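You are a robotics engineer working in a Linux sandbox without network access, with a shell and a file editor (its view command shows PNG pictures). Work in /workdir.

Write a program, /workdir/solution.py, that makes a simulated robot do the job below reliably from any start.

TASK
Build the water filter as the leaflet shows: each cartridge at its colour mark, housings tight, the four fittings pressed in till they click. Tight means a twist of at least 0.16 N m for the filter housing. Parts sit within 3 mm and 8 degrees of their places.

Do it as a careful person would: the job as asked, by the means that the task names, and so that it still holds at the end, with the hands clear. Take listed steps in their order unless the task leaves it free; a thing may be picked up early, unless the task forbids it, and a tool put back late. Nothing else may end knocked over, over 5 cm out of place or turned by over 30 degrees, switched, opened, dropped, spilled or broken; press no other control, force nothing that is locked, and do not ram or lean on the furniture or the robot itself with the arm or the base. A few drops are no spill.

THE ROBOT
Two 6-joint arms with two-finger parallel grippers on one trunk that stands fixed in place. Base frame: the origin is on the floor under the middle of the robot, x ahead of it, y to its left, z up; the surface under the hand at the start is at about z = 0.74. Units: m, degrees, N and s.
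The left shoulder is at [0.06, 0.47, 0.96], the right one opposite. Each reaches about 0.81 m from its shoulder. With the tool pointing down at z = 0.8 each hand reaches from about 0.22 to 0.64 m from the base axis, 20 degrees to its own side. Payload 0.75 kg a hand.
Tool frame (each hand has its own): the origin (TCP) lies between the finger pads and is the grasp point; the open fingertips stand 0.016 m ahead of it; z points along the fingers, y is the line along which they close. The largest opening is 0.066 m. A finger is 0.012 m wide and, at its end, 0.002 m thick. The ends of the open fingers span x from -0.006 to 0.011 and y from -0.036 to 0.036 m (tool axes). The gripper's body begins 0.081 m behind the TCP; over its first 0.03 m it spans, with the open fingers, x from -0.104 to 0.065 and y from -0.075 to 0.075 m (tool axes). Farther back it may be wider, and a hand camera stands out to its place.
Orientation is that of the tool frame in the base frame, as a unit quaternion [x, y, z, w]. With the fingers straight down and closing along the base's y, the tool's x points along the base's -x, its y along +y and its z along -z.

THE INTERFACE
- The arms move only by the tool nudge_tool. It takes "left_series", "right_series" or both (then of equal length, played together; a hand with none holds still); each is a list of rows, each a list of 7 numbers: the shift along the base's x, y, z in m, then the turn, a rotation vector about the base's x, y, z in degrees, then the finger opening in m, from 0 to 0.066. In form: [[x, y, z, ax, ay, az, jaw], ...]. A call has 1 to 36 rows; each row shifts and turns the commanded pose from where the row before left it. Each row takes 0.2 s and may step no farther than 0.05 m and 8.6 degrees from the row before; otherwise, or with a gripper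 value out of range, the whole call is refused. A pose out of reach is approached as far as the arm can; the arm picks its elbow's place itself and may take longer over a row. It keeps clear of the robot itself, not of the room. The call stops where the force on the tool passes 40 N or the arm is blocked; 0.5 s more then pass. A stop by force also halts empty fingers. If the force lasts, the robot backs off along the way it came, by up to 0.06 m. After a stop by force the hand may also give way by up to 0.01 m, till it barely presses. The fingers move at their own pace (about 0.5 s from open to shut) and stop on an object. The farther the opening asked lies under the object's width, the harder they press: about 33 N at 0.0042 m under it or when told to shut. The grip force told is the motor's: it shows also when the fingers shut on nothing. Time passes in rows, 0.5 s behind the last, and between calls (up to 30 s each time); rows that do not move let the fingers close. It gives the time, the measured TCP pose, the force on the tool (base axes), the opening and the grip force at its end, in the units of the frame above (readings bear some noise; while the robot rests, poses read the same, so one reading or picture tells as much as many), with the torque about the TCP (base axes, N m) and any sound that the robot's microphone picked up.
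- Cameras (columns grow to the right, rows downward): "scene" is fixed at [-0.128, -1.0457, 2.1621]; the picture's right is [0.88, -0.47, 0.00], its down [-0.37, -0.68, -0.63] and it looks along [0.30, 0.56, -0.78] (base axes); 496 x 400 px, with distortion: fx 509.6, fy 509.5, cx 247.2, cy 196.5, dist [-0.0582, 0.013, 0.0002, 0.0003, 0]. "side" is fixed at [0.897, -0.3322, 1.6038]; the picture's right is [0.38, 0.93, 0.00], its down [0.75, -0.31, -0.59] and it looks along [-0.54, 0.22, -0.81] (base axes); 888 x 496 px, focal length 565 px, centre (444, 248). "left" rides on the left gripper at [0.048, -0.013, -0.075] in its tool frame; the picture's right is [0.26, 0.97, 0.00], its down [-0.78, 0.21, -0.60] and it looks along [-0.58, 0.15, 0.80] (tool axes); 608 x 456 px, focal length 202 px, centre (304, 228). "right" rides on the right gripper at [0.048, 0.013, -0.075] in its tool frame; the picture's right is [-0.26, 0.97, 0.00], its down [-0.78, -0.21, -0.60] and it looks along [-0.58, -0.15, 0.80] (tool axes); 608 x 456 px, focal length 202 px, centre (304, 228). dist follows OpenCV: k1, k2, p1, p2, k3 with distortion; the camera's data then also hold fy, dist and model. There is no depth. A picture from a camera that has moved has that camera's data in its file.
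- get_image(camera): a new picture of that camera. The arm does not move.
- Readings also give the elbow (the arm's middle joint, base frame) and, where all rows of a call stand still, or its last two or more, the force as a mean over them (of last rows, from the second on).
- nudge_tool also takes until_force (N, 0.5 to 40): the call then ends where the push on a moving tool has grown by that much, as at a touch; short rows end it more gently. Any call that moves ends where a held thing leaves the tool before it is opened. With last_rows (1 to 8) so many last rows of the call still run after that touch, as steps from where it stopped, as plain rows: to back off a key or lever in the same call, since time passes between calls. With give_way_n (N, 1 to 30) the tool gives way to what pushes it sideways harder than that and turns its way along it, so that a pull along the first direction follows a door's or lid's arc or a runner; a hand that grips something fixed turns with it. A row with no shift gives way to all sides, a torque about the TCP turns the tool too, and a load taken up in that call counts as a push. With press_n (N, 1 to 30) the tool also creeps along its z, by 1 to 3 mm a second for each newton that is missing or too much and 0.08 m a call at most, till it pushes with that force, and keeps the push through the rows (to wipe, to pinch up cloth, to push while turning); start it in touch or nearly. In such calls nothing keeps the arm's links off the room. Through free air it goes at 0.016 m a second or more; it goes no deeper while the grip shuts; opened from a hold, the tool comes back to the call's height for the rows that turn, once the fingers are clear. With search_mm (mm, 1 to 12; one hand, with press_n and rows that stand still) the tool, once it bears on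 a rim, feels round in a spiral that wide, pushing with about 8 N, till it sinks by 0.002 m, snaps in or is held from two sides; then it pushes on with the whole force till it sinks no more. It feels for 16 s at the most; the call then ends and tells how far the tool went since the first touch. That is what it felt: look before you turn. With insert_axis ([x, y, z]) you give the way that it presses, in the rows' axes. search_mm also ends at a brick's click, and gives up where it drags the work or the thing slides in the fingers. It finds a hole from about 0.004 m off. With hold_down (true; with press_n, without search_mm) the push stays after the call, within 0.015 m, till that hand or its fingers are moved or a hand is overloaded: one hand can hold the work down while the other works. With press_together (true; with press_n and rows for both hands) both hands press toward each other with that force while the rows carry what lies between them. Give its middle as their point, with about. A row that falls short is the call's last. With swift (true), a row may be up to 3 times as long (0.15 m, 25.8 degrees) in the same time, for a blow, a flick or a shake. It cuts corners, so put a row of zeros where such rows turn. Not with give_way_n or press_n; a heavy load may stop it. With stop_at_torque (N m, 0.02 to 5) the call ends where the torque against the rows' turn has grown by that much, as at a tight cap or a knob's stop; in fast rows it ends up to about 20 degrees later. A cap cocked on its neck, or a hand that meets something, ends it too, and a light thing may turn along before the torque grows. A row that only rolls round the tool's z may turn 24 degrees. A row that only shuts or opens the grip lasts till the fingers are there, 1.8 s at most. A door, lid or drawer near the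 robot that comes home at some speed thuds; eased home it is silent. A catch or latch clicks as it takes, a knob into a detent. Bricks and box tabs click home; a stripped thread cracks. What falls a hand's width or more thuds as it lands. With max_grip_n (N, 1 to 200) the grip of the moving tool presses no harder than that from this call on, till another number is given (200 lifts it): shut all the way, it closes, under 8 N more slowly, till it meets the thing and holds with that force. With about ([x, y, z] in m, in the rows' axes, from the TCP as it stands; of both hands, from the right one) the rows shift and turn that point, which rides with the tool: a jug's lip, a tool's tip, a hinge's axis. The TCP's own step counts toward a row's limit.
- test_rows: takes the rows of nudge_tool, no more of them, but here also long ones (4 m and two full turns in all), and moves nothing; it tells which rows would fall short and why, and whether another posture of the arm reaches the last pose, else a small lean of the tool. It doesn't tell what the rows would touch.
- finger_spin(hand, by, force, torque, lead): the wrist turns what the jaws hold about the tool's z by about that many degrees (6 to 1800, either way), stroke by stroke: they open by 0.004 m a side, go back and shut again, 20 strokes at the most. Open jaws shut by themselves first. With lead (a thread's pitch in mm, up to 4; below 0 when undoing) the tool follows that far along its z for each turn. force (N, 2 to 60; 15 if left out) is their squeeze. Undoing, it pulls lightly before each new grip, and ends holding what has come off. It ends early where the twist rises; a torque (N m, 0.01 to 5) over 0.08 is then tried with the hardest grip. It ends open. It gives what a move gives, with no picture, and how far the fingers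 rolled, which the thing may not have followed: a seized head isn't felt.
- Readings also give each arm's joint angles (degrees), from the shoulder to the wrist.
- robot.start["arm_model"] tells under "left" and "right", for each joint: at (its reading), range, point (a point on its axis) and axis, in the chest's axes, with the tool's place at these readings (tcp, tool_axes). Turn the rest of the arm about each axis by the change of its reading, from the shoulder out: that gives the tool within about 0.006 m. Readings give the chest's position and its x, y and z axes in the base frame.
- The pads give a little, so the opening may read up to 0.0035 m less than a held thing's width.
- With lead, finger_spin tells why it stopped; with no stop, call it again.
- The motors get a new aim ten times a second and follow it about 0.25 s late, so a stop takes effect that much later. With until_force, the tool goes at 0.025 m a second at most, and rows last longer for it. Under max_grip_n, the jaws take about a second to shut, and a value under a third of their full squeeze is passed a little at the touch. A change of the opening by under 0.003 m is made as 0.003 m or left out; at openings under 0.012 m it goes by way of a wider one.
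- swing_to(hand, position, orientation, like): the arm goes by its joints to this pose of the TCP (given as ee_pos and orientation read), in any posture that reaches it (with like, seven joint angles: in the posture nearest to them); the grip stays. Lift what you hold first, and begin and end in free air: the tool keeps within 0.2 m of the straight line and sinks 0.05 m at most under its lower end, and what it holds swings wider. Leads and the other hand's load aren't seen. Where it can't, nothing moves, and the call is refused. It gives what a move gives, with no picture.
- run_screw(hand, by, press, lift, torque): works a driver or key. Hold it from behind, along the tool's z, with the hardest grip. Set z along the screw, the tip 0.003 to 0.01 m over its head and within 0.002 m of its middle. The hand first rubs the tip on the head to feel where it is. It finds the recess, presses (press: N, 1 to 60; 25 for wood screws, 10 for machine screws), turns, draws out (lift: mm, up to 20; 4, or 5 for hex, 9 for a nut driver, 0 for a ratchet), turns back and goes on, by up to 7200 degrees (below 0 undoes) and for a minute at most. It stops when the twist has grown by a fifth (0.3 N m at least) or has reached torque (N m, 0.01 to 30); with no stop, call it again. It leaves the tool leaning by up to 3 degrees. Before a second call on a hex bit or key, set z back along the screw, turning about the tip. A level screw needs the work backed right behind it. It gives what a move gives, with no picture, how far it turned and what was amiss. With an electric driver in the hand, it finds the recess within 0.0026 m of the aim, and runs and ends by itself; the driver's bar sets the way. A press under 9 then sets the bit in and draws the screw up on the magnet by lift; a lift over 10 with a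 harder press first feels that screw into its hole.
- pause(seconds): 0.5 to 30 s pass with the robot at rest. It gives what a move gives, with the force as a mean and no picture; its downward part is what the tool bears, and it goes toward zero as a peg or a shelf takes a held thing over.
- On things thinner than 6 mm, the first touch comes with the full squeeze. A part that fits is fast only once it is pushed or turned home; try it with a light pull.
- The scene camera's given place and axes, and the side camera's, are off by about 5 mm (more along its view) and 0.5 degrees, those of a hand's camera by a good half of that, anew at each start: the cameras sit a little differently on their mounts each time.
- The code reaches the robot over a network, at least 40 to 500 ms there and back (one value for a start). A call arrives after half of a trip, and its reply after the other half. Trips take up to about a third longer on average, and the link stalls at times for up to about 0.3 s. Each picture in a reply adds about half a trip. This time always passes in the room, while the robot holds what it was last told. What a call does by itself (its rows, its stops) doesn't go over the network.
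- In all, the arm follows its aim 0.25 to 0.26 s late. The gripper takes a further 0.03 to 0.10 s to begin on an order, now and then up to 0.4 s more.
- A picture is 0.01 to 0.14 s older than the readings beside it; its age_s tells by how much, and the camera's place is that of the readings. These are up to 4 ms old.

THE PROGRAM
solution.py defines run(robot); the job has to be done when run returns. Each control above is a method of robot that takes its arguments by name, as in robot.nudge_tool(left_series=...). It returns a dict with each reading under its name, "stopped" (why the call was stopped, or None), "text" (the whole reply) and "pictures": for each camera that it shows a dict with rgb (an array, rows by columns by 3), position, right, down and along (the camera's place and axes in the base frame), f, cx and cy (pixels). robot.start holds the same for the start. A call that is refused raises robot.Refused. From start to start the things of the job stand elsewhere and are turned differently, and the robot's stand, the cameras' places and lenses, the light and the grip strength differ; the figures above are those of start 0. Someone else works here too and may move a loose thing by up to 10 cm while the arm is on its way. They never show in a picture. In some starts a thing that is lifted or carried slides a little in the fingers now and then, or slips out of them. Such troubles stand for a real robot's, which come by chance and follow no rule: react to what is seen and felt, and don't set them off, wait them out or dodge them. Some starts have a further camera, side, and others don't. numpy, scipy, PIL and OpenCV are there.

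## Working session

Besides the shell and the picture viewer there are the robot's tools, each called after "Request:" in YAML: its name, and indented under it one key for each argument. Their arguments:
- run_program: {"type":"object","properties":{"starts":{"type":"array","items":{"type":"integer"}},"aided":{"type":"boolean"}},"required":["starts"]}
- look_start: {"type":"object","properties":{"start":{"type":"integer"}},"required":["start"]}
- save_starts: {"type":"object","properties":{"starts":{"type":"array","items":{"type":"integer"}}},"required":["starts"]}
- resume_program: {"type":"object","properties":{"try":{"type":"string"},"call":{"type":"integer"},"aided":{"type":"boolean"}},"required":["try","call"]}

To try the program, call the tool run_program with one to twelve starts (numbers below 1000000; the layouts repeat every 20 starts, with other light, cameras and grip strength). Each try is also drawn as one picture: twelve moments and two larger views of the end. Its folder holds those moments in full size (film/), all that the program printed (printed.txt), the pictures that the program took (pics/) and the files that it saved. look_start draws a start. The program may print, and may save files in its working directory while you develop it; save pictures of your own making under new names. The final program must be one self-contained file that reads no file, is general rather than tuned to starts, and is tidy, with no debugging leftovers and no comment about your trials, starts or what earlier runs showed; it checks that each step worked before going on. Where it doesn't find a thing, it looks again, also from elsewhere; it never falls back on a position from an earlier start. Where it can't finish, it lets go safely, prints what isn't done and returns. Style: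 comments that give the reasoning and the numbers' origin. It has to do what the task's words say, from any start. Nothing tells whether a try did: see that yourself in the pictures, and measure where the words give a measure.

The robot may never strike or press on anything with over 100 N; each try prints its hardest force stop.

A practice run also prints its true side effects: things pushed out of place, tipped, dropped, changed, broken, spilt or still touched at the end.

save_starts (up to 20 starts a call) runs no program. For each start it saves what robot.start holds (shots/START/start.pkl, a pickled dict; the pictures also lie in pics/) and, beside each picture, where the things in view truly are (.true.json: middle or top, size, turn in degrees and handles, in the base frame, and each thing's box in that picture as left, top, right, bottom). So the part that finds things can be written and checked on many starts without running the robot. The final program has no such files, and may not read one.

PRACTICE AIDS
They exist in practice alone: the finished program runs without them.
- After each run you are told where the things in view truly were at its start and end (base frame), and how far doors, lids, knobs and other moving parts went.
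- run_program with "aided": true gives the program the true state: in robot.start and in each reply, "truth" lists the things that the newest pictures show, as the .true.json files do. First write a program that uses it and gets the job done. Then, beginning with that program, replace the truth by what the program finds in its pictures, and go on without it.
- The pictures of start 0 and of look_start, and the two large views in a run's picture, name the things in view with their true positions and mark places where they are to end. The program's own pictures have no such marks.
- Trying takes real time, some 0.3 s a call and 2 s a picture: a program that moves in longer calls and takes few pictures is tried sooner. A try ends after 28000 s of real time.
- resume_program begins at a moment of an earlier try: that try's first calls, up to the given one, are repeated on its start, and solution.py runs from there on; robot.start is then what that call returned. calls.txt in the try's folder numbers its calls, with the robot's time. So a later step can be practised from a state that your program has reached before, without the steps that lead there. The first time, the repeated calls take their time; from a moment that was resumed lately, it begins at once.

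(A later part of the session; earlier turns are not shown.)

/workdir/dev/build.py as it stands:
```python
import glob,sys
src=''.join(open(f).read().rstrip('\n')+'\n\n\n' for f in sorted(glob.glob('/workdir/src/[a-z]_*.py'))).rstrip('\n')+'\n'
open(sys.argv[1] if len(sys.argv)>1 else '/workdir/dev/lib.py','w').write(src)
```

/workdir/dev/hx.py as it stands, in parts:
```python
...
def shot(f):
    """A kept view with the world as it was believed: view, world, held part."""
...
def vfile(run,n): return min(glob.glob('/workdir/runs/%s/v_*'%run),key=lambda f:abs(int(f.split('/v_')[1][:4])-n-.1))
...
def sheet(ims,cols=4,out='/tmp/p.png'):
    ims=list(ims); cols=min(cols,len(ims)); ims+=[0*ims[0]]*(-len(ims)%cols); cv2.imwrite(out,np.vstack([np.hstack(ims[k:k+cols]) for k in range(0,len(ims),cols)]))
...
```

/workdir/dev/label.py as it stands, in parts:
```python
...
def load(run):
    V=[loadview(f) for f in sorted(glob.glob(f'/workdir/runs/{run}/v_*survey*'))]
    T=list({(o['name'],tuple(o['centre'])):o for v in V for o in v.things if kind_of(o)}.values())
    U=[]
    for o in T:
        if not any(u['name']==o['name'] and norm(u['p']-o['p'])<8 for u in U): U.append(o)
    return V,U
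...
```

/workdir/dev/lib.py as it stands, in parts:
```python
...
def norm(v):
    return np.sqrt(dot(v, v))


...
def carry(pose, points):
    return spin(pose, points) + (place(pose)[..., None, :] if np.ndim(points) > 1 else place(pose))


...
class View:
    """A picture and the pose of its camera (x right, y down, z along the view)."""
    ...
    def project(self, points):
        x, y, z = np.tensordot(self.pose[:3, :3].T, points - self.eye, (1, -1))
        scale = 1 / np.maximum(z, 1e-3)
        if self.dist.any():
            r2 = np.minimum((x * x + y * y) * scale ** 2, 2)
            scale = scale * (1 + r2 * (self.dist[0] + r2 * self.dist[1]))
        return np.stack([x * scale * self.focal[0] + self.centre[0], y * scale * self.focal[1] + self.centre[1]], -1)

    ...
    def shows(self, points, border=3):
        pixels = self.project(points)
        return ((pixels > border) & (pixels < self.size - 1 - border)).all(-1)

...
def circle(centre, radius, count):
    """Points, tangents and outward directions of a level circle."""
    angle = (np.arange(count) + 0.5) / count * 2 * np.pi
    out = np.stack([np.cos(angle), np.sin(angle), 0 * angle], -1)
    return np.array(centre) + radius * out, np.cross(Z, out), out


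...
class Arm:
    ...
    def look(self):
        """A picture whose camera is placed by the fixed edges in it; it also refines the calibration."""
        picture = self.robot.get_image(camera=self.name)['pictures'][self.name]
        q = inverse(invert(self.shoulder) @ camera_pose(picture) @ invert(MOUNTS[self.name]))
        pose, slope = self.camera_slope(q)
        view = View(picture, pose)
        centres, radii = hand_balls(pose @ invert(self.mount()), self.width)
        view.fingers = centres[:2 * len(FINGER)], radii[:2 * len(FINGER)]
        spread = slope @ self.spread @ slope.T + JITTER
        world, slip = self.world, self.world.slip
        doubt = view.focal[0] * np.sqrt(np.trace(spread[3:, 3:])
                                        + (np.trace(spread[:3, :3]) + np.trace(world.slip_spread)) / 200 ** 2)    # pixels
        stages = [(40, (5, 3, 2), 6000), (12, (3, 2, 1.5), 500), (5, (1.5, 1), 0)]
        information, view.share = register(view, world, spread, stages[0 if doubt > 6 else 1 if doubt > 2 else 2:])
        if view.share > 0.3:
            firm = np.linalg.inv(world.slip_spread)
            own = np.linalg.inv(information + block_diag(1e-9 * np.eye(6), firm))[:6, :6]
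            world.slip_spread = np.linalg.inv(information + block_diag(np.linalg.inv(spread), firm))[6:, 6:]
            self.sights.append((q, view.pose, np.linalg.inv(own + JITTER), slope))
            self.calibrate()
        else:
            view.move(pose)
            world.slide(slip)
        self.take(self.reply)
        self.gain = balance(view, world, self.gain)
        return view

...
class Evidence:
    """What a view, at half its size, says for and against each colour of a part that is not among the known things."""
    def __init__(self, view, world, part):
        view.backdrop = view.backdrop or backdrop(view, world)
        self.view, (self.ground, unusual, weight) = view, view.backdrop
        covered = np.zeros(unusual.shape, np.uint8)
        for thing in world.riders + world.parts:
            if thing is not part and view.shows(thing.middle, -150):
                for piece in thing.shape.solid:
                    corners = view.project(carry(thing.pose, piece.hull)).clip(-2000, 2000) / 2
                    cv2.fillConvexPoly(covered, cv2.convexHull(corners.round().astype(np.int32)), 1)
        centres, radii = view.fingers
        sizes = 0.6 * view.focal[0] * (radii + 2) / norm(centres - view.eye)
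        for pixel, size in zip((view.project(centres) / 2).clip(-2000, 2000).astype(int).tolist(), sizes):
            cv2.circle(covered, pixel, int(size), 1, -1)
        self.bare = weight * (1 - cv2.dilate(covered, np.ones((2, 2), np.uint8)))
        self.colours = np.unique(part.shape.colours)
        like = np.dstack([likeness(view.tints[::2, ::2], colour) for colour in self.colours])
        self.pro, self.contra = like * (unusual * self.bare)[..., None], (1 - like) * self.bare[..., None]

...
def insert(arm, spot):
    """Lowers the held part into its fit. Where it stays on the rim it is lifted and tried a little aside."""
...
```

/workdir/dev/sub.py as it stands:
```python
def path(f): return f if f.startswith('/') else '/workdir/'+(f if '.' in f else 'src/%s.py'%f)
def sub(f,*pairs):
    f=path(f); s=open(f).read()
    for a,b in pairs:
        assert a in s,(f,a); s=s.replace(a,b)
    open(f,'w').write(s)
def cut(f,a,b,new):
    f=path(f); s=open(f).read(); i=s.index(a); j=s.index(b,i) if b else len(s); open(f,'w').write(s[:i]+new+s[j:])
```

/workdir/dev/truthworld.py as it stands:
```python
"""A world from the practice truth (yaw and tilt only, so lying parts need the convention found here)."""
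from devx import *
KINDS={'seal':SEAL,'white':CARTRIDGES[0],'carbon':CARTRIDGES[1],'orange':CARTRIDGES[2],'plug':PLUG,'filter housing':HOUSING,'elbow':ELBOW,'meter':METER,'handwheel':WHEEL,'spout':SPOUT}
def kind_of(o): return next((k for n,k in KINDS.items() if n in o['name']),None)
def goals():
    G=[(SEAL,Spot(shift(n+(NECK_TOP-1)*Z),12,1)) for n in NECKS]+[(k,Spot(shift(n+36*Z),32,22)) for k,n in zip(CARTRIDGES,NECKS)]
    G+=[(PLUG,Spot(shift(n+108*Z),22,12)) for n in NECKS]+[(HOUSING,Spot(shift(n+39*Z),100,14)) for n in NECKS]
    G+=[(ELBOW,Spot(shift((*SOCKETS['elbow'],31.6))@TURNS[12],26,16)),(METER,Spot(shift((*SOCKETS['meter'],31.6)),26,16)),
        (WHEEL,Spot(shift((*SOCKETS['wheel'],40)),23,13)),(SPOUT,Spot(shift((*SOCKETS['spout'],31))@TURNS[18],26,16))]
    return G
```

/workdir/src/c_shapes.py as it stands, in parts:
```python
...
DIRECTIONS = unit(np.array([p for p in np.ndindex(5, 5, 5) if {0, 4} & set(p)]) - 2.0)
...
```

View /tmp/p.png

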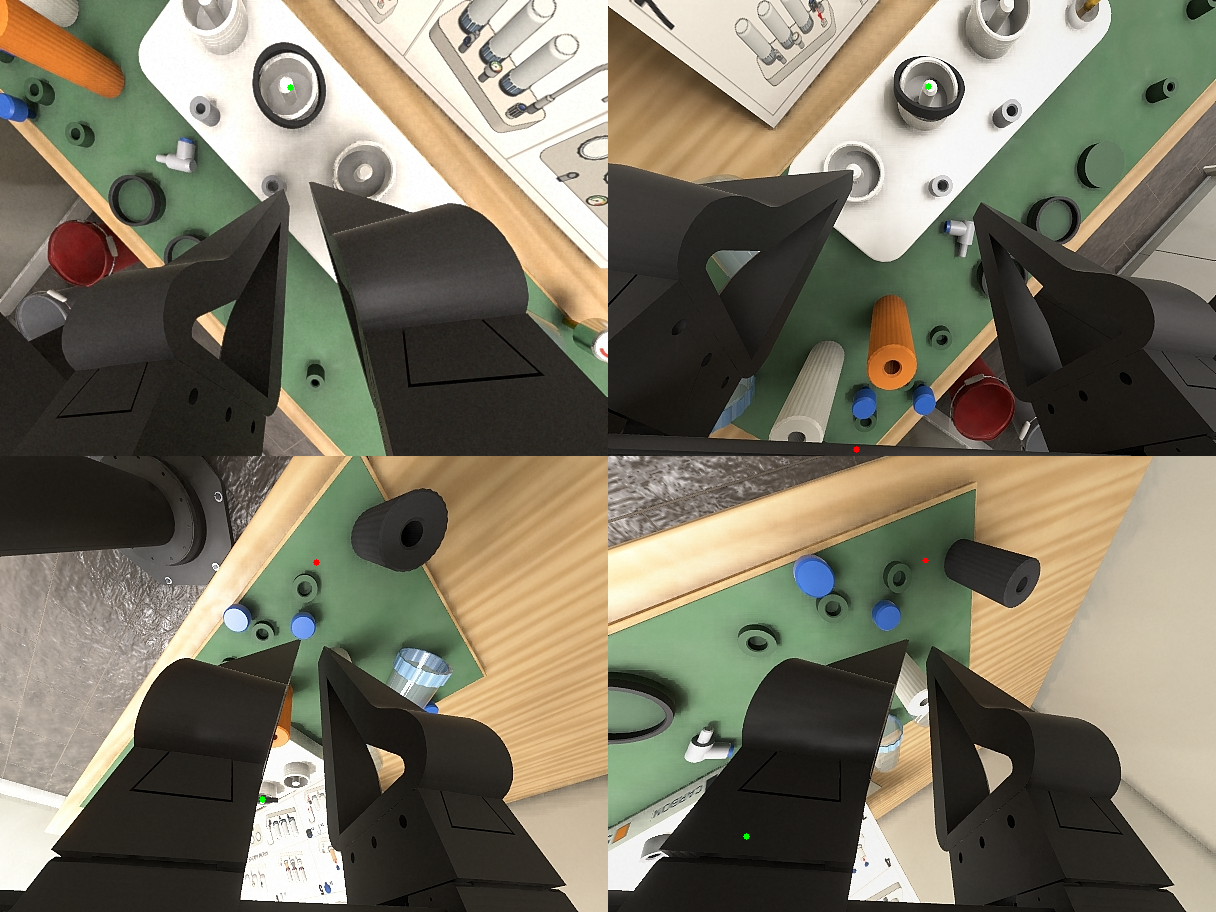

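```bash
cd /workdir; cat src/b_view.py | sed -n 1,110p; cat > /tmp/a.py <<'EOF'
import sys; sys.path.insert(0,'/workdir/dev')
from hx import *
ims=[]
for run in ('034_start118','034_start105','034_start111'):
  F=sorted(glob.glob('/workdir/runs/%s/v_*survey*'%run))
  for sel in (F[2:10],F[10:18]):
    A=np.array([pickle.load(open(f,'rb'))[3] for f in sel]).max(0); ims.append(np.ascontiguousarray(A[300:,:,::-1]))
sheet(ims,2)
EOF
python3 /tmp/a.py
```

```text
# -------------------------------------------------------------------- vision
# Along a ray from a surface, the distances at which it is tested for running into something.
RAY = np.array([1.5, 3, 5, 8, 12, 17, 23, 31, 41, 54, 70, 90, 115])


class View:
    """A picture and the pose of its camera (x right, y down, z along the view)."""

    def __init__(self, picture, pose):
        self.pose = pose
        self.image = picture['rgb'].astype(np.float32) / 255
        self.size = np.array(self.image.shape[1::-1])
        self.focal = np.array([picture['f'], picture.get('fy', picture['f'])])
        self.centre = np.array([picture['cx'], picture['cy']]) - 0.5      # pixel indices count from their middles
        self.dist = np.array(picture.get('dist', np.zeros(5)), float)
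        self.fingers = np.zeros((0, 3)), np.zeros(0)                    # balls that stand in the view
        self.tints = self.backdrop = None

    @property
    def eye(self):
        return place(self.pose)

    def move(self, pose):
        """Gives the camera another pose; the fingers go with it."""
        self.fingers = carry(pose @ invert(self.pose), self.fingers[0]), self.fingers[1]
        self.pose = pose

    def project(self, points):
        x, y, z = np.tensordot(self.pose[:3, :3].T, points - self.eye, (1, -1))
        scale = 1 / np.maximum(z, 1e-3)
        if self.dist.any():
            r2 = np.minimum((x * x + y * y) * scale ** 2, 2)
            scale = scale * (1 + r2 * (self.dist[0] + r2 * self.dist[1]))
        return np.stack([x * scale * self.focal[0] + self.centre[0], y * scale * self.focal[1] + self.centre[1]], -1)

    def rays(self, pixels):
        bent = flat = (pixels - self.centre) / self.focal
        for _ in range(3):
            r2 = np.minimum(dot(flat, flat), 2)[..., None]
            flat = bent / (1 + r2 * (self.dist[0] + r2 * self.dist[1]))
        return unit(np.concatenate([flat, np.ones_like(flat[..., :1])], -1) @ self.pose[:3, :3].T)

    def at_height(self, pixels, z):
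        rays = self.rays(pixels)
        return self.eye + rays * ((z - self.eye[2]) / np.minimum(rays[..., 2], -1e-3))[..., None]

    def shows(self, points, border=3):
        pixels = self.project(points)
        return ((pixels > border) & (pixels < self.size - 1 - border)).all(-1)

    def sees(self, points, world=None, without=()):
        """Which points are in the picture and not behind the fingers or another thing."""
        centres, radii = self.fingers
        reach, rays = norm(points - self.eye), unit(points - self.eye)
        depth = np.minimum(rays @ (centres - self.eye).T, reach[..., None])
        passing = dot(centres - self.eye, centres - self.eye) - depth * (2 * rays @ (centres - self.eye).T - depth)
        seen = self.shows(points) & (passing > (radii + 2) ** 2).all(-1)
        if world:
            steps = np.minimum(RAY[2:], reach[seen, None])[..., None]
            seen[seen] = world.distance(points[seen, None] - rays[seen, None] * steps, 0, without, 0.1).min(1) > -1
        return seen

    def across(self, points, along, outward):
        """Pixels of edge points, their outward normals, and how far they move along these per mm."""
        pixels = self.project(points)
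        slope = np.stack([(self.project(points + 0.1 * axis) - pixels) / 0.1 for axis in (X, Y, Z)], -1)
        tangent = unit(np.einsum('nij,nj->ni', slope, along))
        normal = tangent[:, ::-1] * [-1, 1]
        gain = np.einsum('ni,nij->nj', normal, slope)
        sign = np.where(dot(gain, outward) < 0, -1, 1)[:, None]
        return pixels, normal * sign, gain * sign


def camera_pose(picture):
    return axes(picture['right'], picture['down'], picture['along'], np.array(picture['position']) * 1000)


def sample(image, pixels):
    flat = np.clip(pixels, -10, 5000).astype(np.float32).reshape(-1, pixels.shape[-2], 2)
    values = cv2.remap(image, flat, None, cv2.INTER_LINEAR, borderMode=cv2.BORDER_REPLICATE)
    return values.reshape(pixels.shape[:-1] + image.shape[2:])


def profiles(image, pixels, normal, span):
    """Values along each normal, in half pixels, averaged over three pixels along the edge."""
    steps = np.arange(-span, span + 0.25, 0.5)
    line = pixels[:, None] + steps[:, None] * normal[:, None]
    side = normal[:, None, ::-1] * [-1, 1]
    return steps, sum(sample(image, line + k * side) for k in (-1, 0, 1)) / 3


def peaks(steps, strength, gate=1.0):
    """Places and weights (0 to 1) of each row's four best maxima. A strength of 1 is a clear edge; a gate weighs them."""
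    middle = strength[:, 1:-1]
    value = np.where((middle > strength[:, :-2]) & (middle >= strength[:, 2:]), np.maximum(middle, 0), 0)
    weight = np.clip(value - 0.3, 0, 1) * (gate + 0 * strength)[:, 1:-1]
    row, best = np.arange(len(value))[:, None], np.argsort(-weight ** 2 * value, axis=1)[:, :4]
    a, b, c = (strength[row, best + k] for k in range(3))
    where = steps[best + 1] + 0.5 * np.clip(0.5 * (a - c) / np.minimum(a - 2 * b + c, -1e-9), -1, 1)
    value = value[row, best]
    return where, weight[row, best] * np.sqrt(np.minimum(value / np.maximum(value[:, :1], 1e-9), 1))


def align(found, weight, jacobian, mean, spread, widths, tries=0):
    """The step x for which jacobian @ x best meets one of the edges found for each point.

    The prior is N(mean, spread). Matches are soft and narrow down through widths (pixels); with tries, the
    best of so many random draws from the prior are followed too. Gives score, x, information and matches.
    """
    firm, starts = np.linalg.inv(spread), [np.zeros_like(mean)]
```

View /tmp/p.png

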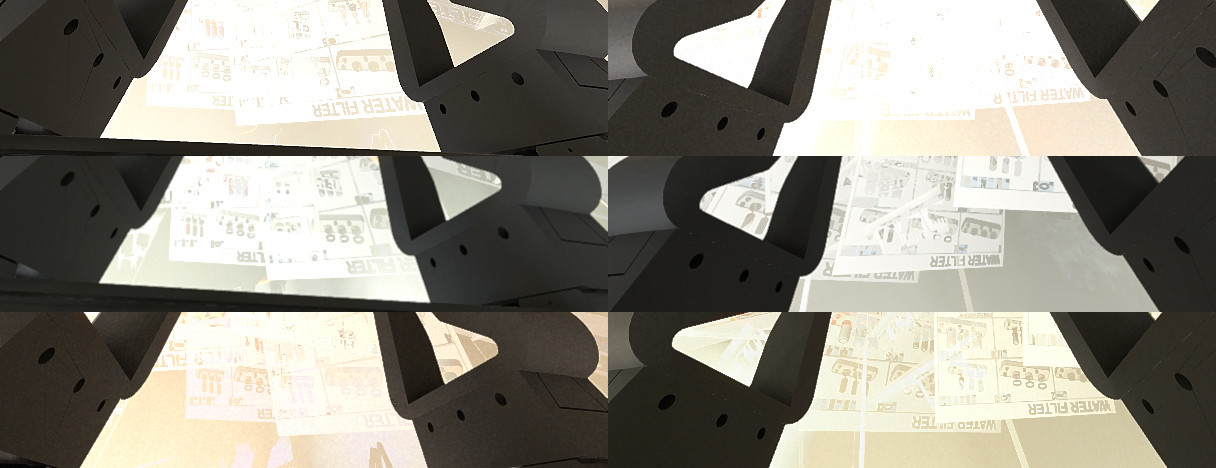

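```bash
cd /workdir; cat > /tmp/a.py <<'EOF'
import sys; sys.path.insert(0,'/workdir/dev')
from hx import *
ims=[]
for run,n in (('034_start118',105),('034_start118',108),('034_start118',119),('034_start105',30),('034_start105',12),('034_start111',46)):
    v,W,_=shot(vfile(run,n)); W.riders=[]; p=W.parts[8]; W.parts=[]
    E=Evidence(v,W,p); im=np.ascontiguousarray(v.rgb[::2,::2,::-1]); im=(255*(im/255)**.5).astype(np.uint8); im[E.bare==0,2]=160
    ims.append(cv2.resize(im,None,fx=1.3,fy=1.3))
sheet(ims,3)
EOF
python3 /tmp/a.py
```

```text
Traceback (most recent call last):
  File "/tmp/a.py", line 5, in <module>
    v,W,_=shot(vfile(run,n)); W.riders=[]; p=W.parts[8]; W.parts=[]
                                             ~~~~~~~^^^
IndexError: list index out of range
```

View /tmp/p.png

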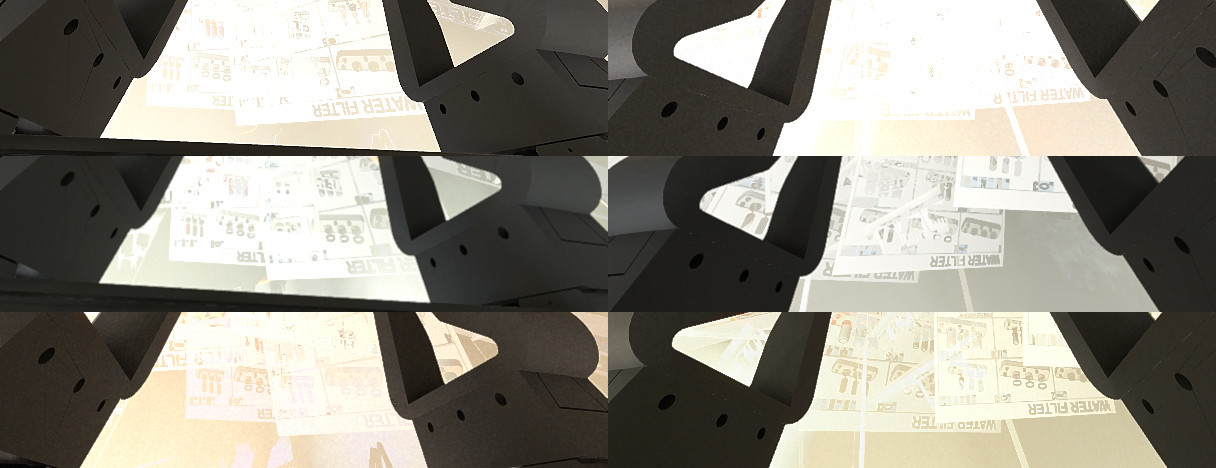

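```bash
cd /workdir; sed -i 's/p=W.parts\[8\]/p=Part(SEAL,np.eye(4))/' /tmp/a.py; python3 /tmp/a.py
```

```text
(no output)
```

View /tmp/p.png

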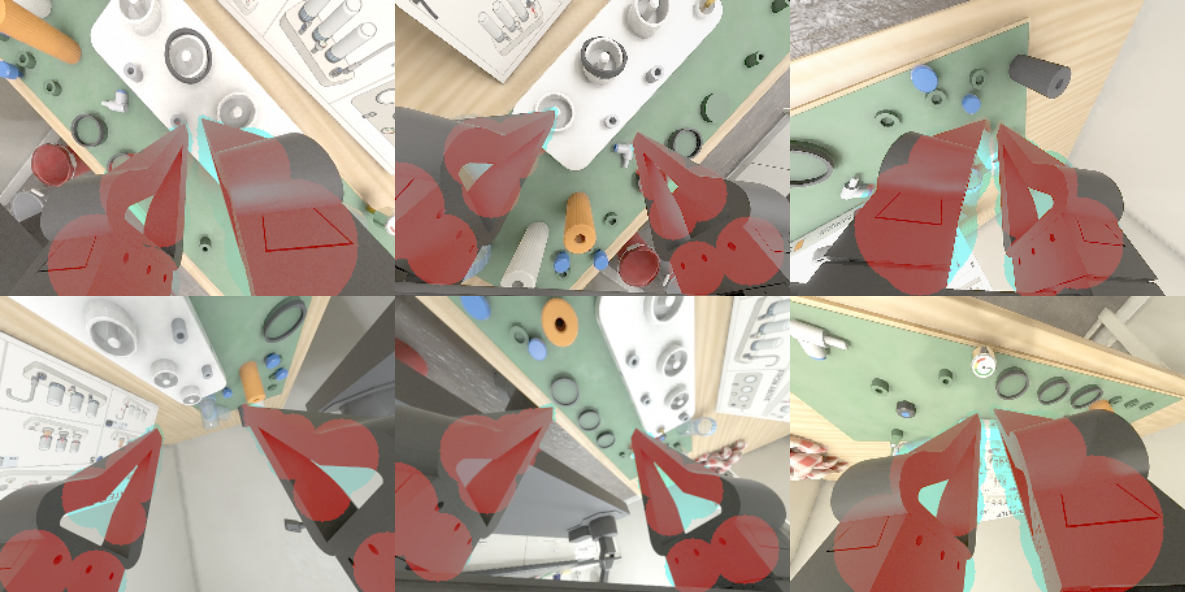

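```bash
cd /workdir; cp -r src bak/src_c14a; grep -n "DIRECTIONS" src/c_shapes.py | head -3; cat > /tmp/e.py <<'EOF'
import sys; sys.path.insert(0,'/workdir/dev')
from sub import *
sub('g_sight',('''        covered = np.zeros(unusual.shape, np.uint8)
        for thing in world.riders + world.parts:
            if thing is not part and view.shows(thing.middle, -150):
                for piece in thing.shape.solid:
                    corners = view.project(carry(thing.pose, piece.hull)).clip(-2000, 2000) / 2
                    cv2.fillConvexPoly(covered, cv2.convexHull(corners.round().astype(np.int32)), 1)
        centres, radii = view.fingers
        sizes = 0.6 * view.focal[0] * (radii + 2) / norm(centres - view.eye)
        for pixel, size in zip((view.project(centres) / 2).clip(-2000, 2000).astype(int).tolist(), sizes):
            cv2.circle(covered, pixel, int(size), 1, -1)
''','''        covered, (centres, radii) = np.zeros(unusual.shape, np.uint8), view.fingers
        fingers = np.split(centres[:, None] + (radii[:, None, None] + 2) * DIRECTIONS, 2)
        bodies = [finger[stretch].reshape(-1, 3) for finger in fingers for stretch in (np.s_[:-4], np.s_[-6:])]
        bodies += [carry(thing.pose, piece.hull) for thing in world.riders + world.parts
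                   if thing is not part and view.shows(thing.middle, -150) for piece in thing.shape.solid]
        for body in bodies:
            corners = view.project(body).clip(-2000, 2000) / 2
            cv2.fillConvexPoly(covered, cv2.convexHull(corners.round().astype(np.int32)), 1)
'''))
sub('e_arm',('''        view = View(picture, pose)
''','''        view = View(dict(picture, rgb=picture['rgb'][:-40]), pose)        # the lowest rows show the gripper's body
'''))
EOF
python3 /tmp/e.py; python3 dev/build.py; python3 /tmp/a.py
```

```text
14:DIRECTIONS = unit(np.array([p for p in np.ndindex(5, 5, 5) if {0, 4} & set(p)]) - 2.0)
109:        rays = self.skin[:, None] + DIRECTIONS[:, None, None] * RAY[:, None]
110:        self.shown = np.maximum(DIRECTIONS @ normals.T, 0) * (self.distance(rays, self.opaque).min(-1) > 0)
```

View /tmp/p.png

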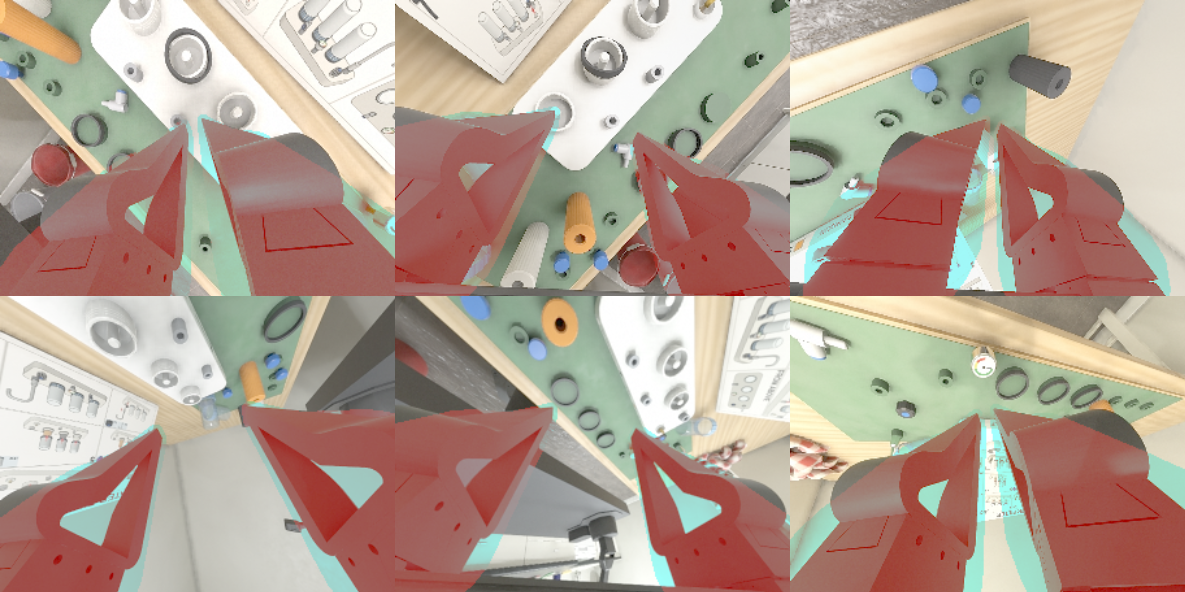

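```bash
cd /workdir; ls runs/034_start105 | grep -v '^v_' | tr '\n' ' '; head -c 700 runs/034_start105/calls.txt; ls runs/034_start105/pics | head -5; du -sh runs; df -h /workdir | tail -1; cat dev/truthworld.py | head -20; cat dev/surv.py; cat dev/sub.py
```

```text
calls.txt ck_0.pkl ck_1.pkl ck_2.pkl ck_3.pkl film film.png log.txt pics printed.txt rec.pkl solution.py 1 1.0 s swing_to
2 1.7 s swing_to
3 1.8 s get_image
4 6.1 s nudge_tool
5 6.1 s get_image
6 9.6 s nudge_tool
7 13.4 s nudge_tool
8 13.4 s get_image
9 16.5 s nudge_tool
10 16.5 s get_image
11 21.8 s nudge_tool
12 21.8 s get_image
13 26.1 s nudge_tool
14 26.1 s get_image
15 31.0 s nudge_tool
16 31.0 s get_image
17 34.5 s nudge_tool
18 34.5 s get_image
19 38.6 s nudge_tool
20 38.6 s get_image
21 42.9 s nudge_tool
22 42.9 s get_image
23 46.2 s nudge_tool
24 50.2 s nudge_tool
25 50.2 s get_image
26 53.3 s nudge_tool
27 53.4 s get_image
28 58.6 s nudge_tool
29 58.7 s get_image
30 62.9 s nudge_tool
31 63.0 s get_image
32 67.8 s nudge_tool
33 67.9 s get_image
34 71.5 s nudge_tool
35 71.6 s get_image
000_left.json
000_left.png
000_right.json
000_right.png
000_scene.json
11G	runs
/dev/vda        252G   12G   70G  15% /
"""A world from the practice truth (yaw and tilt only, so lying parts need the convention found here)."""
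from devx import *
KINDS={'seal':SEAL,'white':CARTRIDGES[0],'carbon':CARTRIDGES[1],'orange':CARTRIDGES[2],'plug':PLUG,'filter housing':HOUSING,'elbow':ELBOW,'meter':METER,'handwheel':WHEEL,'spout':SPOUT}
def kind_of(o): return next((k for n,k in KINDS.items() if n in o['name']),None)
def goals():
    G=[(SEAL,Spot(shift(n+(NECK_TOP-1)*Z),12,1)) for n in NECKS]+[(k,Spot(shift(n+36*Z),32,22)) for k,n in zip(CARTRIDGES,NECKS)]
    G+=[(PLUG,Spot(shift(n+108*Z),22,12)) for n in NECKS]+[(HOUSING,Spot(shift(n+39*Z),100,14)) for n in NECKS]
    G+=[(ELBOW,Spot(shift((*SOCKETS['elbow'],31.6))@TURNS[12],26,16)),(METER,Spot(shift((*SOCKETS['meter'],31.6)),26,16)),
        (WHEEL,Spot(shift((*SOCKETS['wheel'],40)),23,13)),(SPOUT,Spot(shift((*SOCKETS['spout'],31))@TURNS[18],26,16))]
    return G
"""surv.py RUN kind : the truth of a part in the survey's views, and what find makes of them."""
from hx import *
run=sys.argv[1].replace('s','_start'); name=sys.argv[2]; lo,hi=map(int,sys.argv[3:5])
fs=[f for f in sorted(glob.glob('/workdir/runs/%s/v_*'%run)) if lo<=int(f.split('/v_')[1][:4])<=hi]
V=[]
for f in fs: v,W,_=shot(f); v.n=f.split('/v_')[1][:4]; V.append(v)
part=next(p for p in W.parts if p.kind.name.startswith(name))
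tr=next(o for v in V for o in v.things if kind_of(o) is part.kind); print(tr['p'],tr['tilt'],tr['yaw'],'believed',part.middle)
print([(p.kind.name[:3],p.middle.round().astype(int).tolist()) for p in W.parts[-4:]])
ims=[]
for v in V:
    if v.shows(tr['p']) and norm(v.eye-tr['p'])<520:
        im=crop(v,tr['p'],55,240,parts=[(part.shape,part.pose)]); cv2.putText(im,v.n+' %.0f'%norm(v.eye-tr['p']),(3,14),0,.5,(0,255,255)); ims.append(im)
sheet(ims[:20],5)
def path(f): return f if f.startswith('/') else '/workdir/'+(f if '.' in f else 'src/%s.py'%f)
def sub(f,*pairs):
    f=path(f); s=open(f).read()
    for a,b in pairs:
        assert a in s,(f,a); s=s.replace(a,b)
    open(f,'w').write(s)
def cut(f,a,b,new):
    f=path(f); s=open(f).read(); i=s.index(a); j=s.index(b,i) if b else len(s); open(f,'w').write(s[:i]+new+s[j:])
```

```bash
cd /workdir; sed -n 110,207p src/b_view.py; cat src/c_shapes.py
```

```text
    firm, starts = np.linalg.inv(spread), [np.zeros_like(mean)]
    if tries:
        draws = mean + np.random.default_rng(0).standard_normal((tries, len(mean))) @ np.linalg.cholesky(spread).T
        some = slice(None, None, 1 + len(found) // 150)
        miss = (draws @ jacobian[some].T)[:, :, None] - found[some]
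        starts += list(draws[np.argsort(-(weight[some] * np.exp(-0.5 * (miss / widths[0]) ** 2)).max(2).sum(1))[:6]])
    results = []
    for x in starts:
        for width in np.repeat(widths, 2):
            match = weight * np.exp(-0.5 * ((found - (jacobian @ x)[:, None]) / width) ** 2)
            share = match / (match.sum(1, keepdims=True) + 0.15) / width ** 2
            information = (jacobian.T * share.sum(1)) @ jacobian
            x = np.linalg.solve(information + firm, jacobian.T @ dot(share, found) + firm @ mean)
        results.append((match.max(1).sum() - 0.5 * (x - mean) @ firm @ (x - mean), x, information, match.max(1)))
    return max(results, key=lambda result: result[0])


def circle(centre, radius, count):
    """Points, tangents and outward directions of a level circle."""
    angle = (np.arange(count) + 0.5) / count * 2 * np.pi
    out = np.stack([np.cos(angle), np.sin(angle), 0 * angle], -1)
    return np.array(centre) + radius * out, np.cross(Z, out), out


def outline(low, high, radius, z, spacing):
    """The same for a level rectangle with round corners."""
    middle, half = (np.array(low) + high) / 2, (np.array(high) - low) / 2 - radius
    corners = np.c_[middle + half * [[1, 1], [-1, 1], [-1, -1], [1, -1]], [z] * 4]
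    points, outs = [], []
    for k, (a, b) in enumerate(zip(corners, np.roll(corners, -1, 0))):
        arc, side = int(radius * 1.6 / spacing), int(norm(b - a) / spacing)
        angle = np.r_[k + (np.arange(arc) + 0.5) / max(arc, 1), [k + 1] * side] * np.pi / 2
        outs.append(np.stack([np.cos(angle), np.sin(angle), 0 * angle], -1))
        points.append(a + np.r_[[0] * arc, (np.arange(side) + 0.5) / side][:, None] * (b - a) + radius * outs[-1])
    return np.vstack(points), np.cross(Z, np.vstack(outs)), np.vstack(outs)


# ----------------------------------------------------------- the fixed things
# The work frame has the board's axes and its origin on the board under the middle seal. The figures were
# measured by bundle adjustment of hand-camera pictures. The manifold stands loose: its figures are in its own
# frame, which is the work frame till it slips.
TABLE = -11.0
BOARD = (-38.9, -416.1), (248.5, 415.2)
MANIFOLD, DECK = ((109.0, -165.2), (236.2, 164.3)), 31.4
PIVOT = np.array([172.6, 0, 0])                                        # the manifold's middle
NECKS = [np.array([189.2, 27.75 + k * 88.0, 0]) for k in (1, 0, -1)]
NECK_TOP = 53.3
SOCKETS = {'elbow': (129.2, 71.8), 'meter': (129.2, -16.3), 'spout': (203.4, -132.5), 'wheel': (141.1, -132.4)}
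LEAFLET = 423.0, 302.0, 28.7 * DEG                                     # width, height, and how far it leans back
SEALS = [np.array([0, k * 88.0, 0]) for k in (1, 0, -1)]


def landmarks():
    """Edges of the fixed things: points, tangents, outward directions, and the colour step across each.

    Facing is 1 for an edge that shows only on the camera's side, -1 only on the far side, 0 for any. The last
    column tells the manifold's edges from the board's.
    """
    grey = np.ones(3) / 3
    edges = [(outline(*BOARD, 0, 0, 12), np.array([1, -0.5, -0.3]) / 0.04, 0),
             (outline(*MANIFOLD, 24.5, DECK, 5.5), np.array([-0.3, 0, -0.7]) / 0.05, 0)]
    for neck in NECKS:
        edges += [(circle(neck + NECK_TOP * Z, 19.8, 20), grey / 0.03, 0),
                  (circle(neck + 56.3 * Z, 5.8, 8), -grey / 0.03, 0),
                  (circle(neck + DECK * Z, 23.0, 16), grey / 0.03, 1)]
    for name, top, radius, hole in (('elbow', 47.6, 9.1, 4.1), ('meter', 47.6, 9.1, 4.1), ('spout', 47.0, 10.5, 5.6)):
        edges += [(circle((*SOCKETS[name], top), hole, 10), grey / 0.03, 0),
                  (circle((*SOCKETS[name], top), radius, 14), grey / 0.03, -1),
                  (circle((*SOCKETS[name], DECK), radius, 14), grey / 0.03, 1)]
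    columns = [(*edge, np.tile(step, (len(edge[0]), 1)), np.full(len(edge[0]), facing), np.full(len(edge[0]), k > 0))
               for k, (edge, step, facing) in enumerate(edges)]
    return [np.concatenate(column) for column in zip(*columns)]


LANDMARKS = landmarks()


def register(view, world, spread, stages):
    """Moves the view's camera, and the manifold, till the landmarks fit. Gives the information and the share that fit."""
    step, facing, loose = LANDMARKS[3:]
    prior, slip, spread = view.pose, world.slip, block_diag(spread, world.slip_spread)
    for span, widths, tries in stages:
        points, along, outward = (np.where(loose[:, None], move(world.manifold, column), column)
                                  for move, column in zip((carry, spin, spin), LANDMARKS))
        use = view.sees(points, world) & ((facing == 0) | (facing * dot(unit(view.eye - points), outward) > 0.05))
        if use.sum() < 20:
            return np.zeros((9, 9)), 0.0
        pixels, normal, gain = view.across(points[use], along[use], outward[use])
        steps, colours = profiles(view.image, pixels, normal, span)
        found, weight = peaks(steps, 2 * gaussian_filter1d(dot(colours, step[use, None]), 1.5, axis=1, order=1))
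        lever = np.cross(points[use] - carry(world.manifold, PIVOT), gain)
        jacobian = np.c_[-gain, -np.cross(points[use] - view.eye, gain), loose[use, None] * np.c_[gain[:, :2], lever[:, 2]]]
        mean = np.r_[difference(prior, view.pose), slip - world.slip]
        _, x, information, matched = align(found, weight, jacobian, mean, spread, widths, tries)
        view.move(moved(view.pose, x[:6]))
        world.slide(world.slip + x[6:])
    # Neighbouring edge points share their errors, so they count for half.
    return information / 2, matched.mean()
# -------------------------------------------------------------------- shapes
# A tint is (log red/green, log blue/green, log brightness) in a picture that is balanced so that the board reads
# GREEN. Means and spreads are from sample pictures under varied light. Chrome mirrors whatever is round it.
GREEN = np.array([0.39, 0.50, 0.36])
TINTS = {'board': ((-0.23, -0.31, -0.95), (0.035, 0.045, 0.35)), 'wood': ((0.19, -0.33, -0.5), (0.05, 0.07, 0.35)),
         'white': ((0.02, -0.08, -0.35), (0.035, 0.07, 0.33)), 'black': ((-0.01, -0.11, -1.75), (0.06, 0.08, 0.45)),
         'orange': ((0.51, -0.84, -0.95), (0.10, 0.16, 0.38)), 'blue': ((-0.42, 0.45, -0.85), (0.13, 0.13, 0.40)),
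         'collar': ((-0.16, 0.06, -0.6), (0.06, 0.065, 0.35)), 'clear': ((-0.06, -0.11, -0.6), (0.09, 0.08, 0.27)),
         'brass': ((0.15, -0.8, -1.1), (0.2, 0.22, 0.5)), 'chrome': ((-0.08, -0.22, -0.8), (0.17, 0.14, 0.5)),
         'dial': ((0.0, -0.08, -0.2), (0.09, 0.09, 0.22))}
COLOURS = list(TINTS)
TELLING = np.array([{'chrome': 0.35, 'clear': 0.6}.get(colour, 1) for colour in COLOURS])
MEANS, SPREADS = np.array(list(TINTS.values()), np.float32).transpose(1, 0, 2)
DIRECTIONS = unit(np.array([p for p in np.ndindex(5, 5, 5) if {0, 4} & set(p)]) - 2.0)
SPOTS = 40


class Piece:
    """A body of revolution with a convex profile: (radius, height) pairs, counter-clockwise."""

    def __init__(self, colour, profile, pose=np.eye(4), sector=(0, 360)):
        self.colour, self.pose, self.sector = COLOURS.index(colour), pose, np.array(sector) * DEG
        self.corners = np.array(profile, float)
        self.sides = np.roll(self.corners, -1, 0) - self.corners
        self.normals = unit(self.sides[:, ::-1] * [1, -1])
        self.real = 2 * self.corners[:, 0] + self.sides[:, 0] > 0            # not the axis itself
        self.paint = np.ptp(self.corners[:, 1]) < 0.5
        self.hull = place(pose) + np.vstack([self.revolve(corner, np.arange(12) * np.pi / 6) for corner in self.corners])

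    def distance(self, points):
        local = (points - place(self.pose)) @ self.pose[:3, :3]
        radius = np.hypot(local[..., 0], local[..., 1])
        distance = np.full(radius.shape, -np.inf)
        for normal, corner in zip(self.normals[self.real], self.corners[self.real]):
            np.maximum(distance, normal[0] * radius + (normal[1] * local[..., 2] - normal @ corner), out=distance)
        return distance

    def revolve(self, pair, angles):
        """A vector given in the profile's plane, at these angles round the axis."""
        return spin(self.pose, np.stack([pair[0] * np.cos(angles), pair[0] * np.sin(angles), pair[1] + 0 * angles], -1))

    def edges(self):
        """What can become an outline: points, tangents, and the normals of the two faces that meet there."""
        for k, (corner, side, normal) in enumerate(zip(self.corners, self.sides, self.normals)):
            angles = np.linspace(*self.sector, int(np.ptp(self.sector) * np.sqrt(corner[0]) * 1.5), endpoint=False)
            if not self.paint or normal[1] > 0.5 or self.normals[k - 1, 1] > 0.5:
                yield (self.revolve(corner, angles), self.revolve((1, 0), angles + np.pi / 2),
                       self.revolve(self.normals[k - 1], angles), self.revolve(normal, angles))
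            count = int(abs(side[1]) / 3 * self.real[k])
            angles = np.arange(48) * np.pi / 24
            for share in (np.arange(count) + 0.5) / max(count, 1):
                yield (self.revolve(corner + share * side, angles), self.revolve(unit(side), angles),
                       self.revolve(normal, angles - np.pi / 48), self.revolve(normal, angles + np.pi / 48))

    def skin(self, spacing):
        """Points on the surface, with their normals scaled by the area that each stands for."""
        for corner, side, normal in zip(self.corners[self.real], self.sides[self.real], self.normals[self.real]):
            rings = int(norm(side) / spacing) + 1
            for k in range(rings):
                point = corner + (k + 0.5) / rings * side
                count = int(np.ptp(self.sector) * point[0] / spacing) + 3
                angles = self.sector[0] + (np.arange(count) + 0.25 + k % 2 / 2) / count * np.ptp(self.sector)
                area = np.ptp(self.sector) * point[0] / count * norm(side) / rings
                yield self.revolve(point, angles), self.revolve(normal, angles) * area


def disc(colour, radius, bottom, top, chamfers=(0, 0), bore=0, **more):
    low, high = chamfers
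    profile = [(bore, bottom), (radius - low, bottom), (radius, bottom + low), (radius, top - high),
               (radius - high, top), (bore, top)]
    return Piece(colour, list(dict.fromkeys(profile)), **more)


def bend(colour, radius, points):
    """A tube through points (x, z) of the x-z plane."""
    return [disc(colour, radius, -0.5, np.hypot(x1 - x0, z1 - z0) + 0.5,
                 pose=shift((x0, 0, z0)) @ turn(Y, np.arctan2(x1 - x0, z1 - z0)))
            for (x0, z0), (x1, z1) in zip(points, points[1:])]


class Shape:
    """A rigid thing made of pieces. A part's z is its axis, and its origin is the end that goes in first."""

    def __init__(self, pieces, spacing=5.0):
        self.pieces = pieces
        self.solid = [piece for piece in pieces if not piece.paint]
        self.opaque = [piece for piece in self.solid if COLOURS[piece.colour] != 'clear']

        def gather(samples):
            rows = [(row[0] + place(piece.pose), *row[1:], np.full(len(row[0]), piece.colour),
                     np.full(len(row[0]), piece.paint)) for piece in pieces for row in samples(piece)]
            return [np.concatenate(column) for column in zip(*rows)]

        self.edges = gather(Piece.edges)
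        points, _, first, second = self.edges[:4]
        self.rims = ((np.maximum(np.abs(first[:, 2]), np.abs(second[:, 2])) > 0.99) & (norm(points[:, :2]) > 7)
                     & (self.distance(points + unit(first + second)) > 0.3))
        self.feet = self.edges[0][ConvexHull(self.edges[0]).vertices]
        low, high = self.edges[0].min(0), self.edges[0].max(0)
        self.middle, self.height = (low + high) / 2, high[2]
        self.radius = norm(self.edges[0] - self.middle).max()
        points, normals, colours, paint = gather(lambda piece: piece.skin(spacing))
        bare = self.distance(points + unit(normals)) > 0.5
        for piece in pieces:
            if piece.paint and np.ptp(piece.sector) > 6:
                bare &= paint | (piece.distance(points) > 0.5)
        self.skin, self.colours, normals = points[bare], colours[bare], normals[bare]
        # The area that each skin point shows towards each direction.
        rays = self.skin[:, None] + DIRECTIONS[:, None, None] * RAY[:, None]
        self.shown = np.maximum(DIRECTIONS @ normals.T, 0) * (self.distance(rays, self.opaque).min(-1) > 0)

    def distance(self, points, pieces=None):
        """A lower bound of the distance from the surface; below zero inside."""
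        return np.min([piece.distance(points) for piece in pieces or self.solid], axis=0)

    def outline(self, eye, creases=False):
        """Points, tangents, outward directions and inner colours of the outline as seen from the eye.

        A crease, where two faces in view meet at the rim of an end face, has the colour -1.
        """
        points, along, first, second, colours, paint = self.edges
        sight = unit(eye - points)
        a, b = dot(first, sight), dot(second, sight)
        crease = creases & ~paint & self.rims & (np.minimum(a, b) > 0.15)
        use = np.where(paint, sight[:, 2] > 0.2, a * b < 0) | crease
        hidden = self.distance(points[use, None] + sight[use, None] * RAY[:, None], self.opaque).min(1) < -0.15
        backed = self.distance(points[use] - sight[use] * 1.5) < -0.15
        use[use] = ~hidden & ((paint | crease)[use] | ~backed)
        outward = first + second
        outward[paint, 2] = 0
        return points[use], along[use], outward[use], np.where(crease, -1, colours)[use]

    @cached_property
    def probes(self):
        """For each direction, spots spread evenly over what is seen from there and a halo round it, with colours."""
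        points, colours = [], []
        for direction, shown in zip(DIRECTIONS, self.shown):
            inner = np.searchsorted(np.cumsum(shown), (np.arange(SPOTS) + 0.5) / SPOTS * shown.sum())
            edge, _, outward, colour = self.outline(self.middle + 500 * direction)
            halo = edge + 3.5 * unit(outward - (outward @ direction)[:, None] * direction)
            free = np.nonzero(self.distance(halo[:, None] + np.arange(-90, 90, 3)[:, None] * direction).min(1) > 1)[0]
            outer = free[np.linspace(0, len(free) - 1, SPOTS // 2).astype(int)]
            points.append(np.r_[self.skin[inner], halo[outer]])
            colours.append(np.r_[self.colours[inner], colour[outer]])
        return np.array(points), np.array(colours)
```

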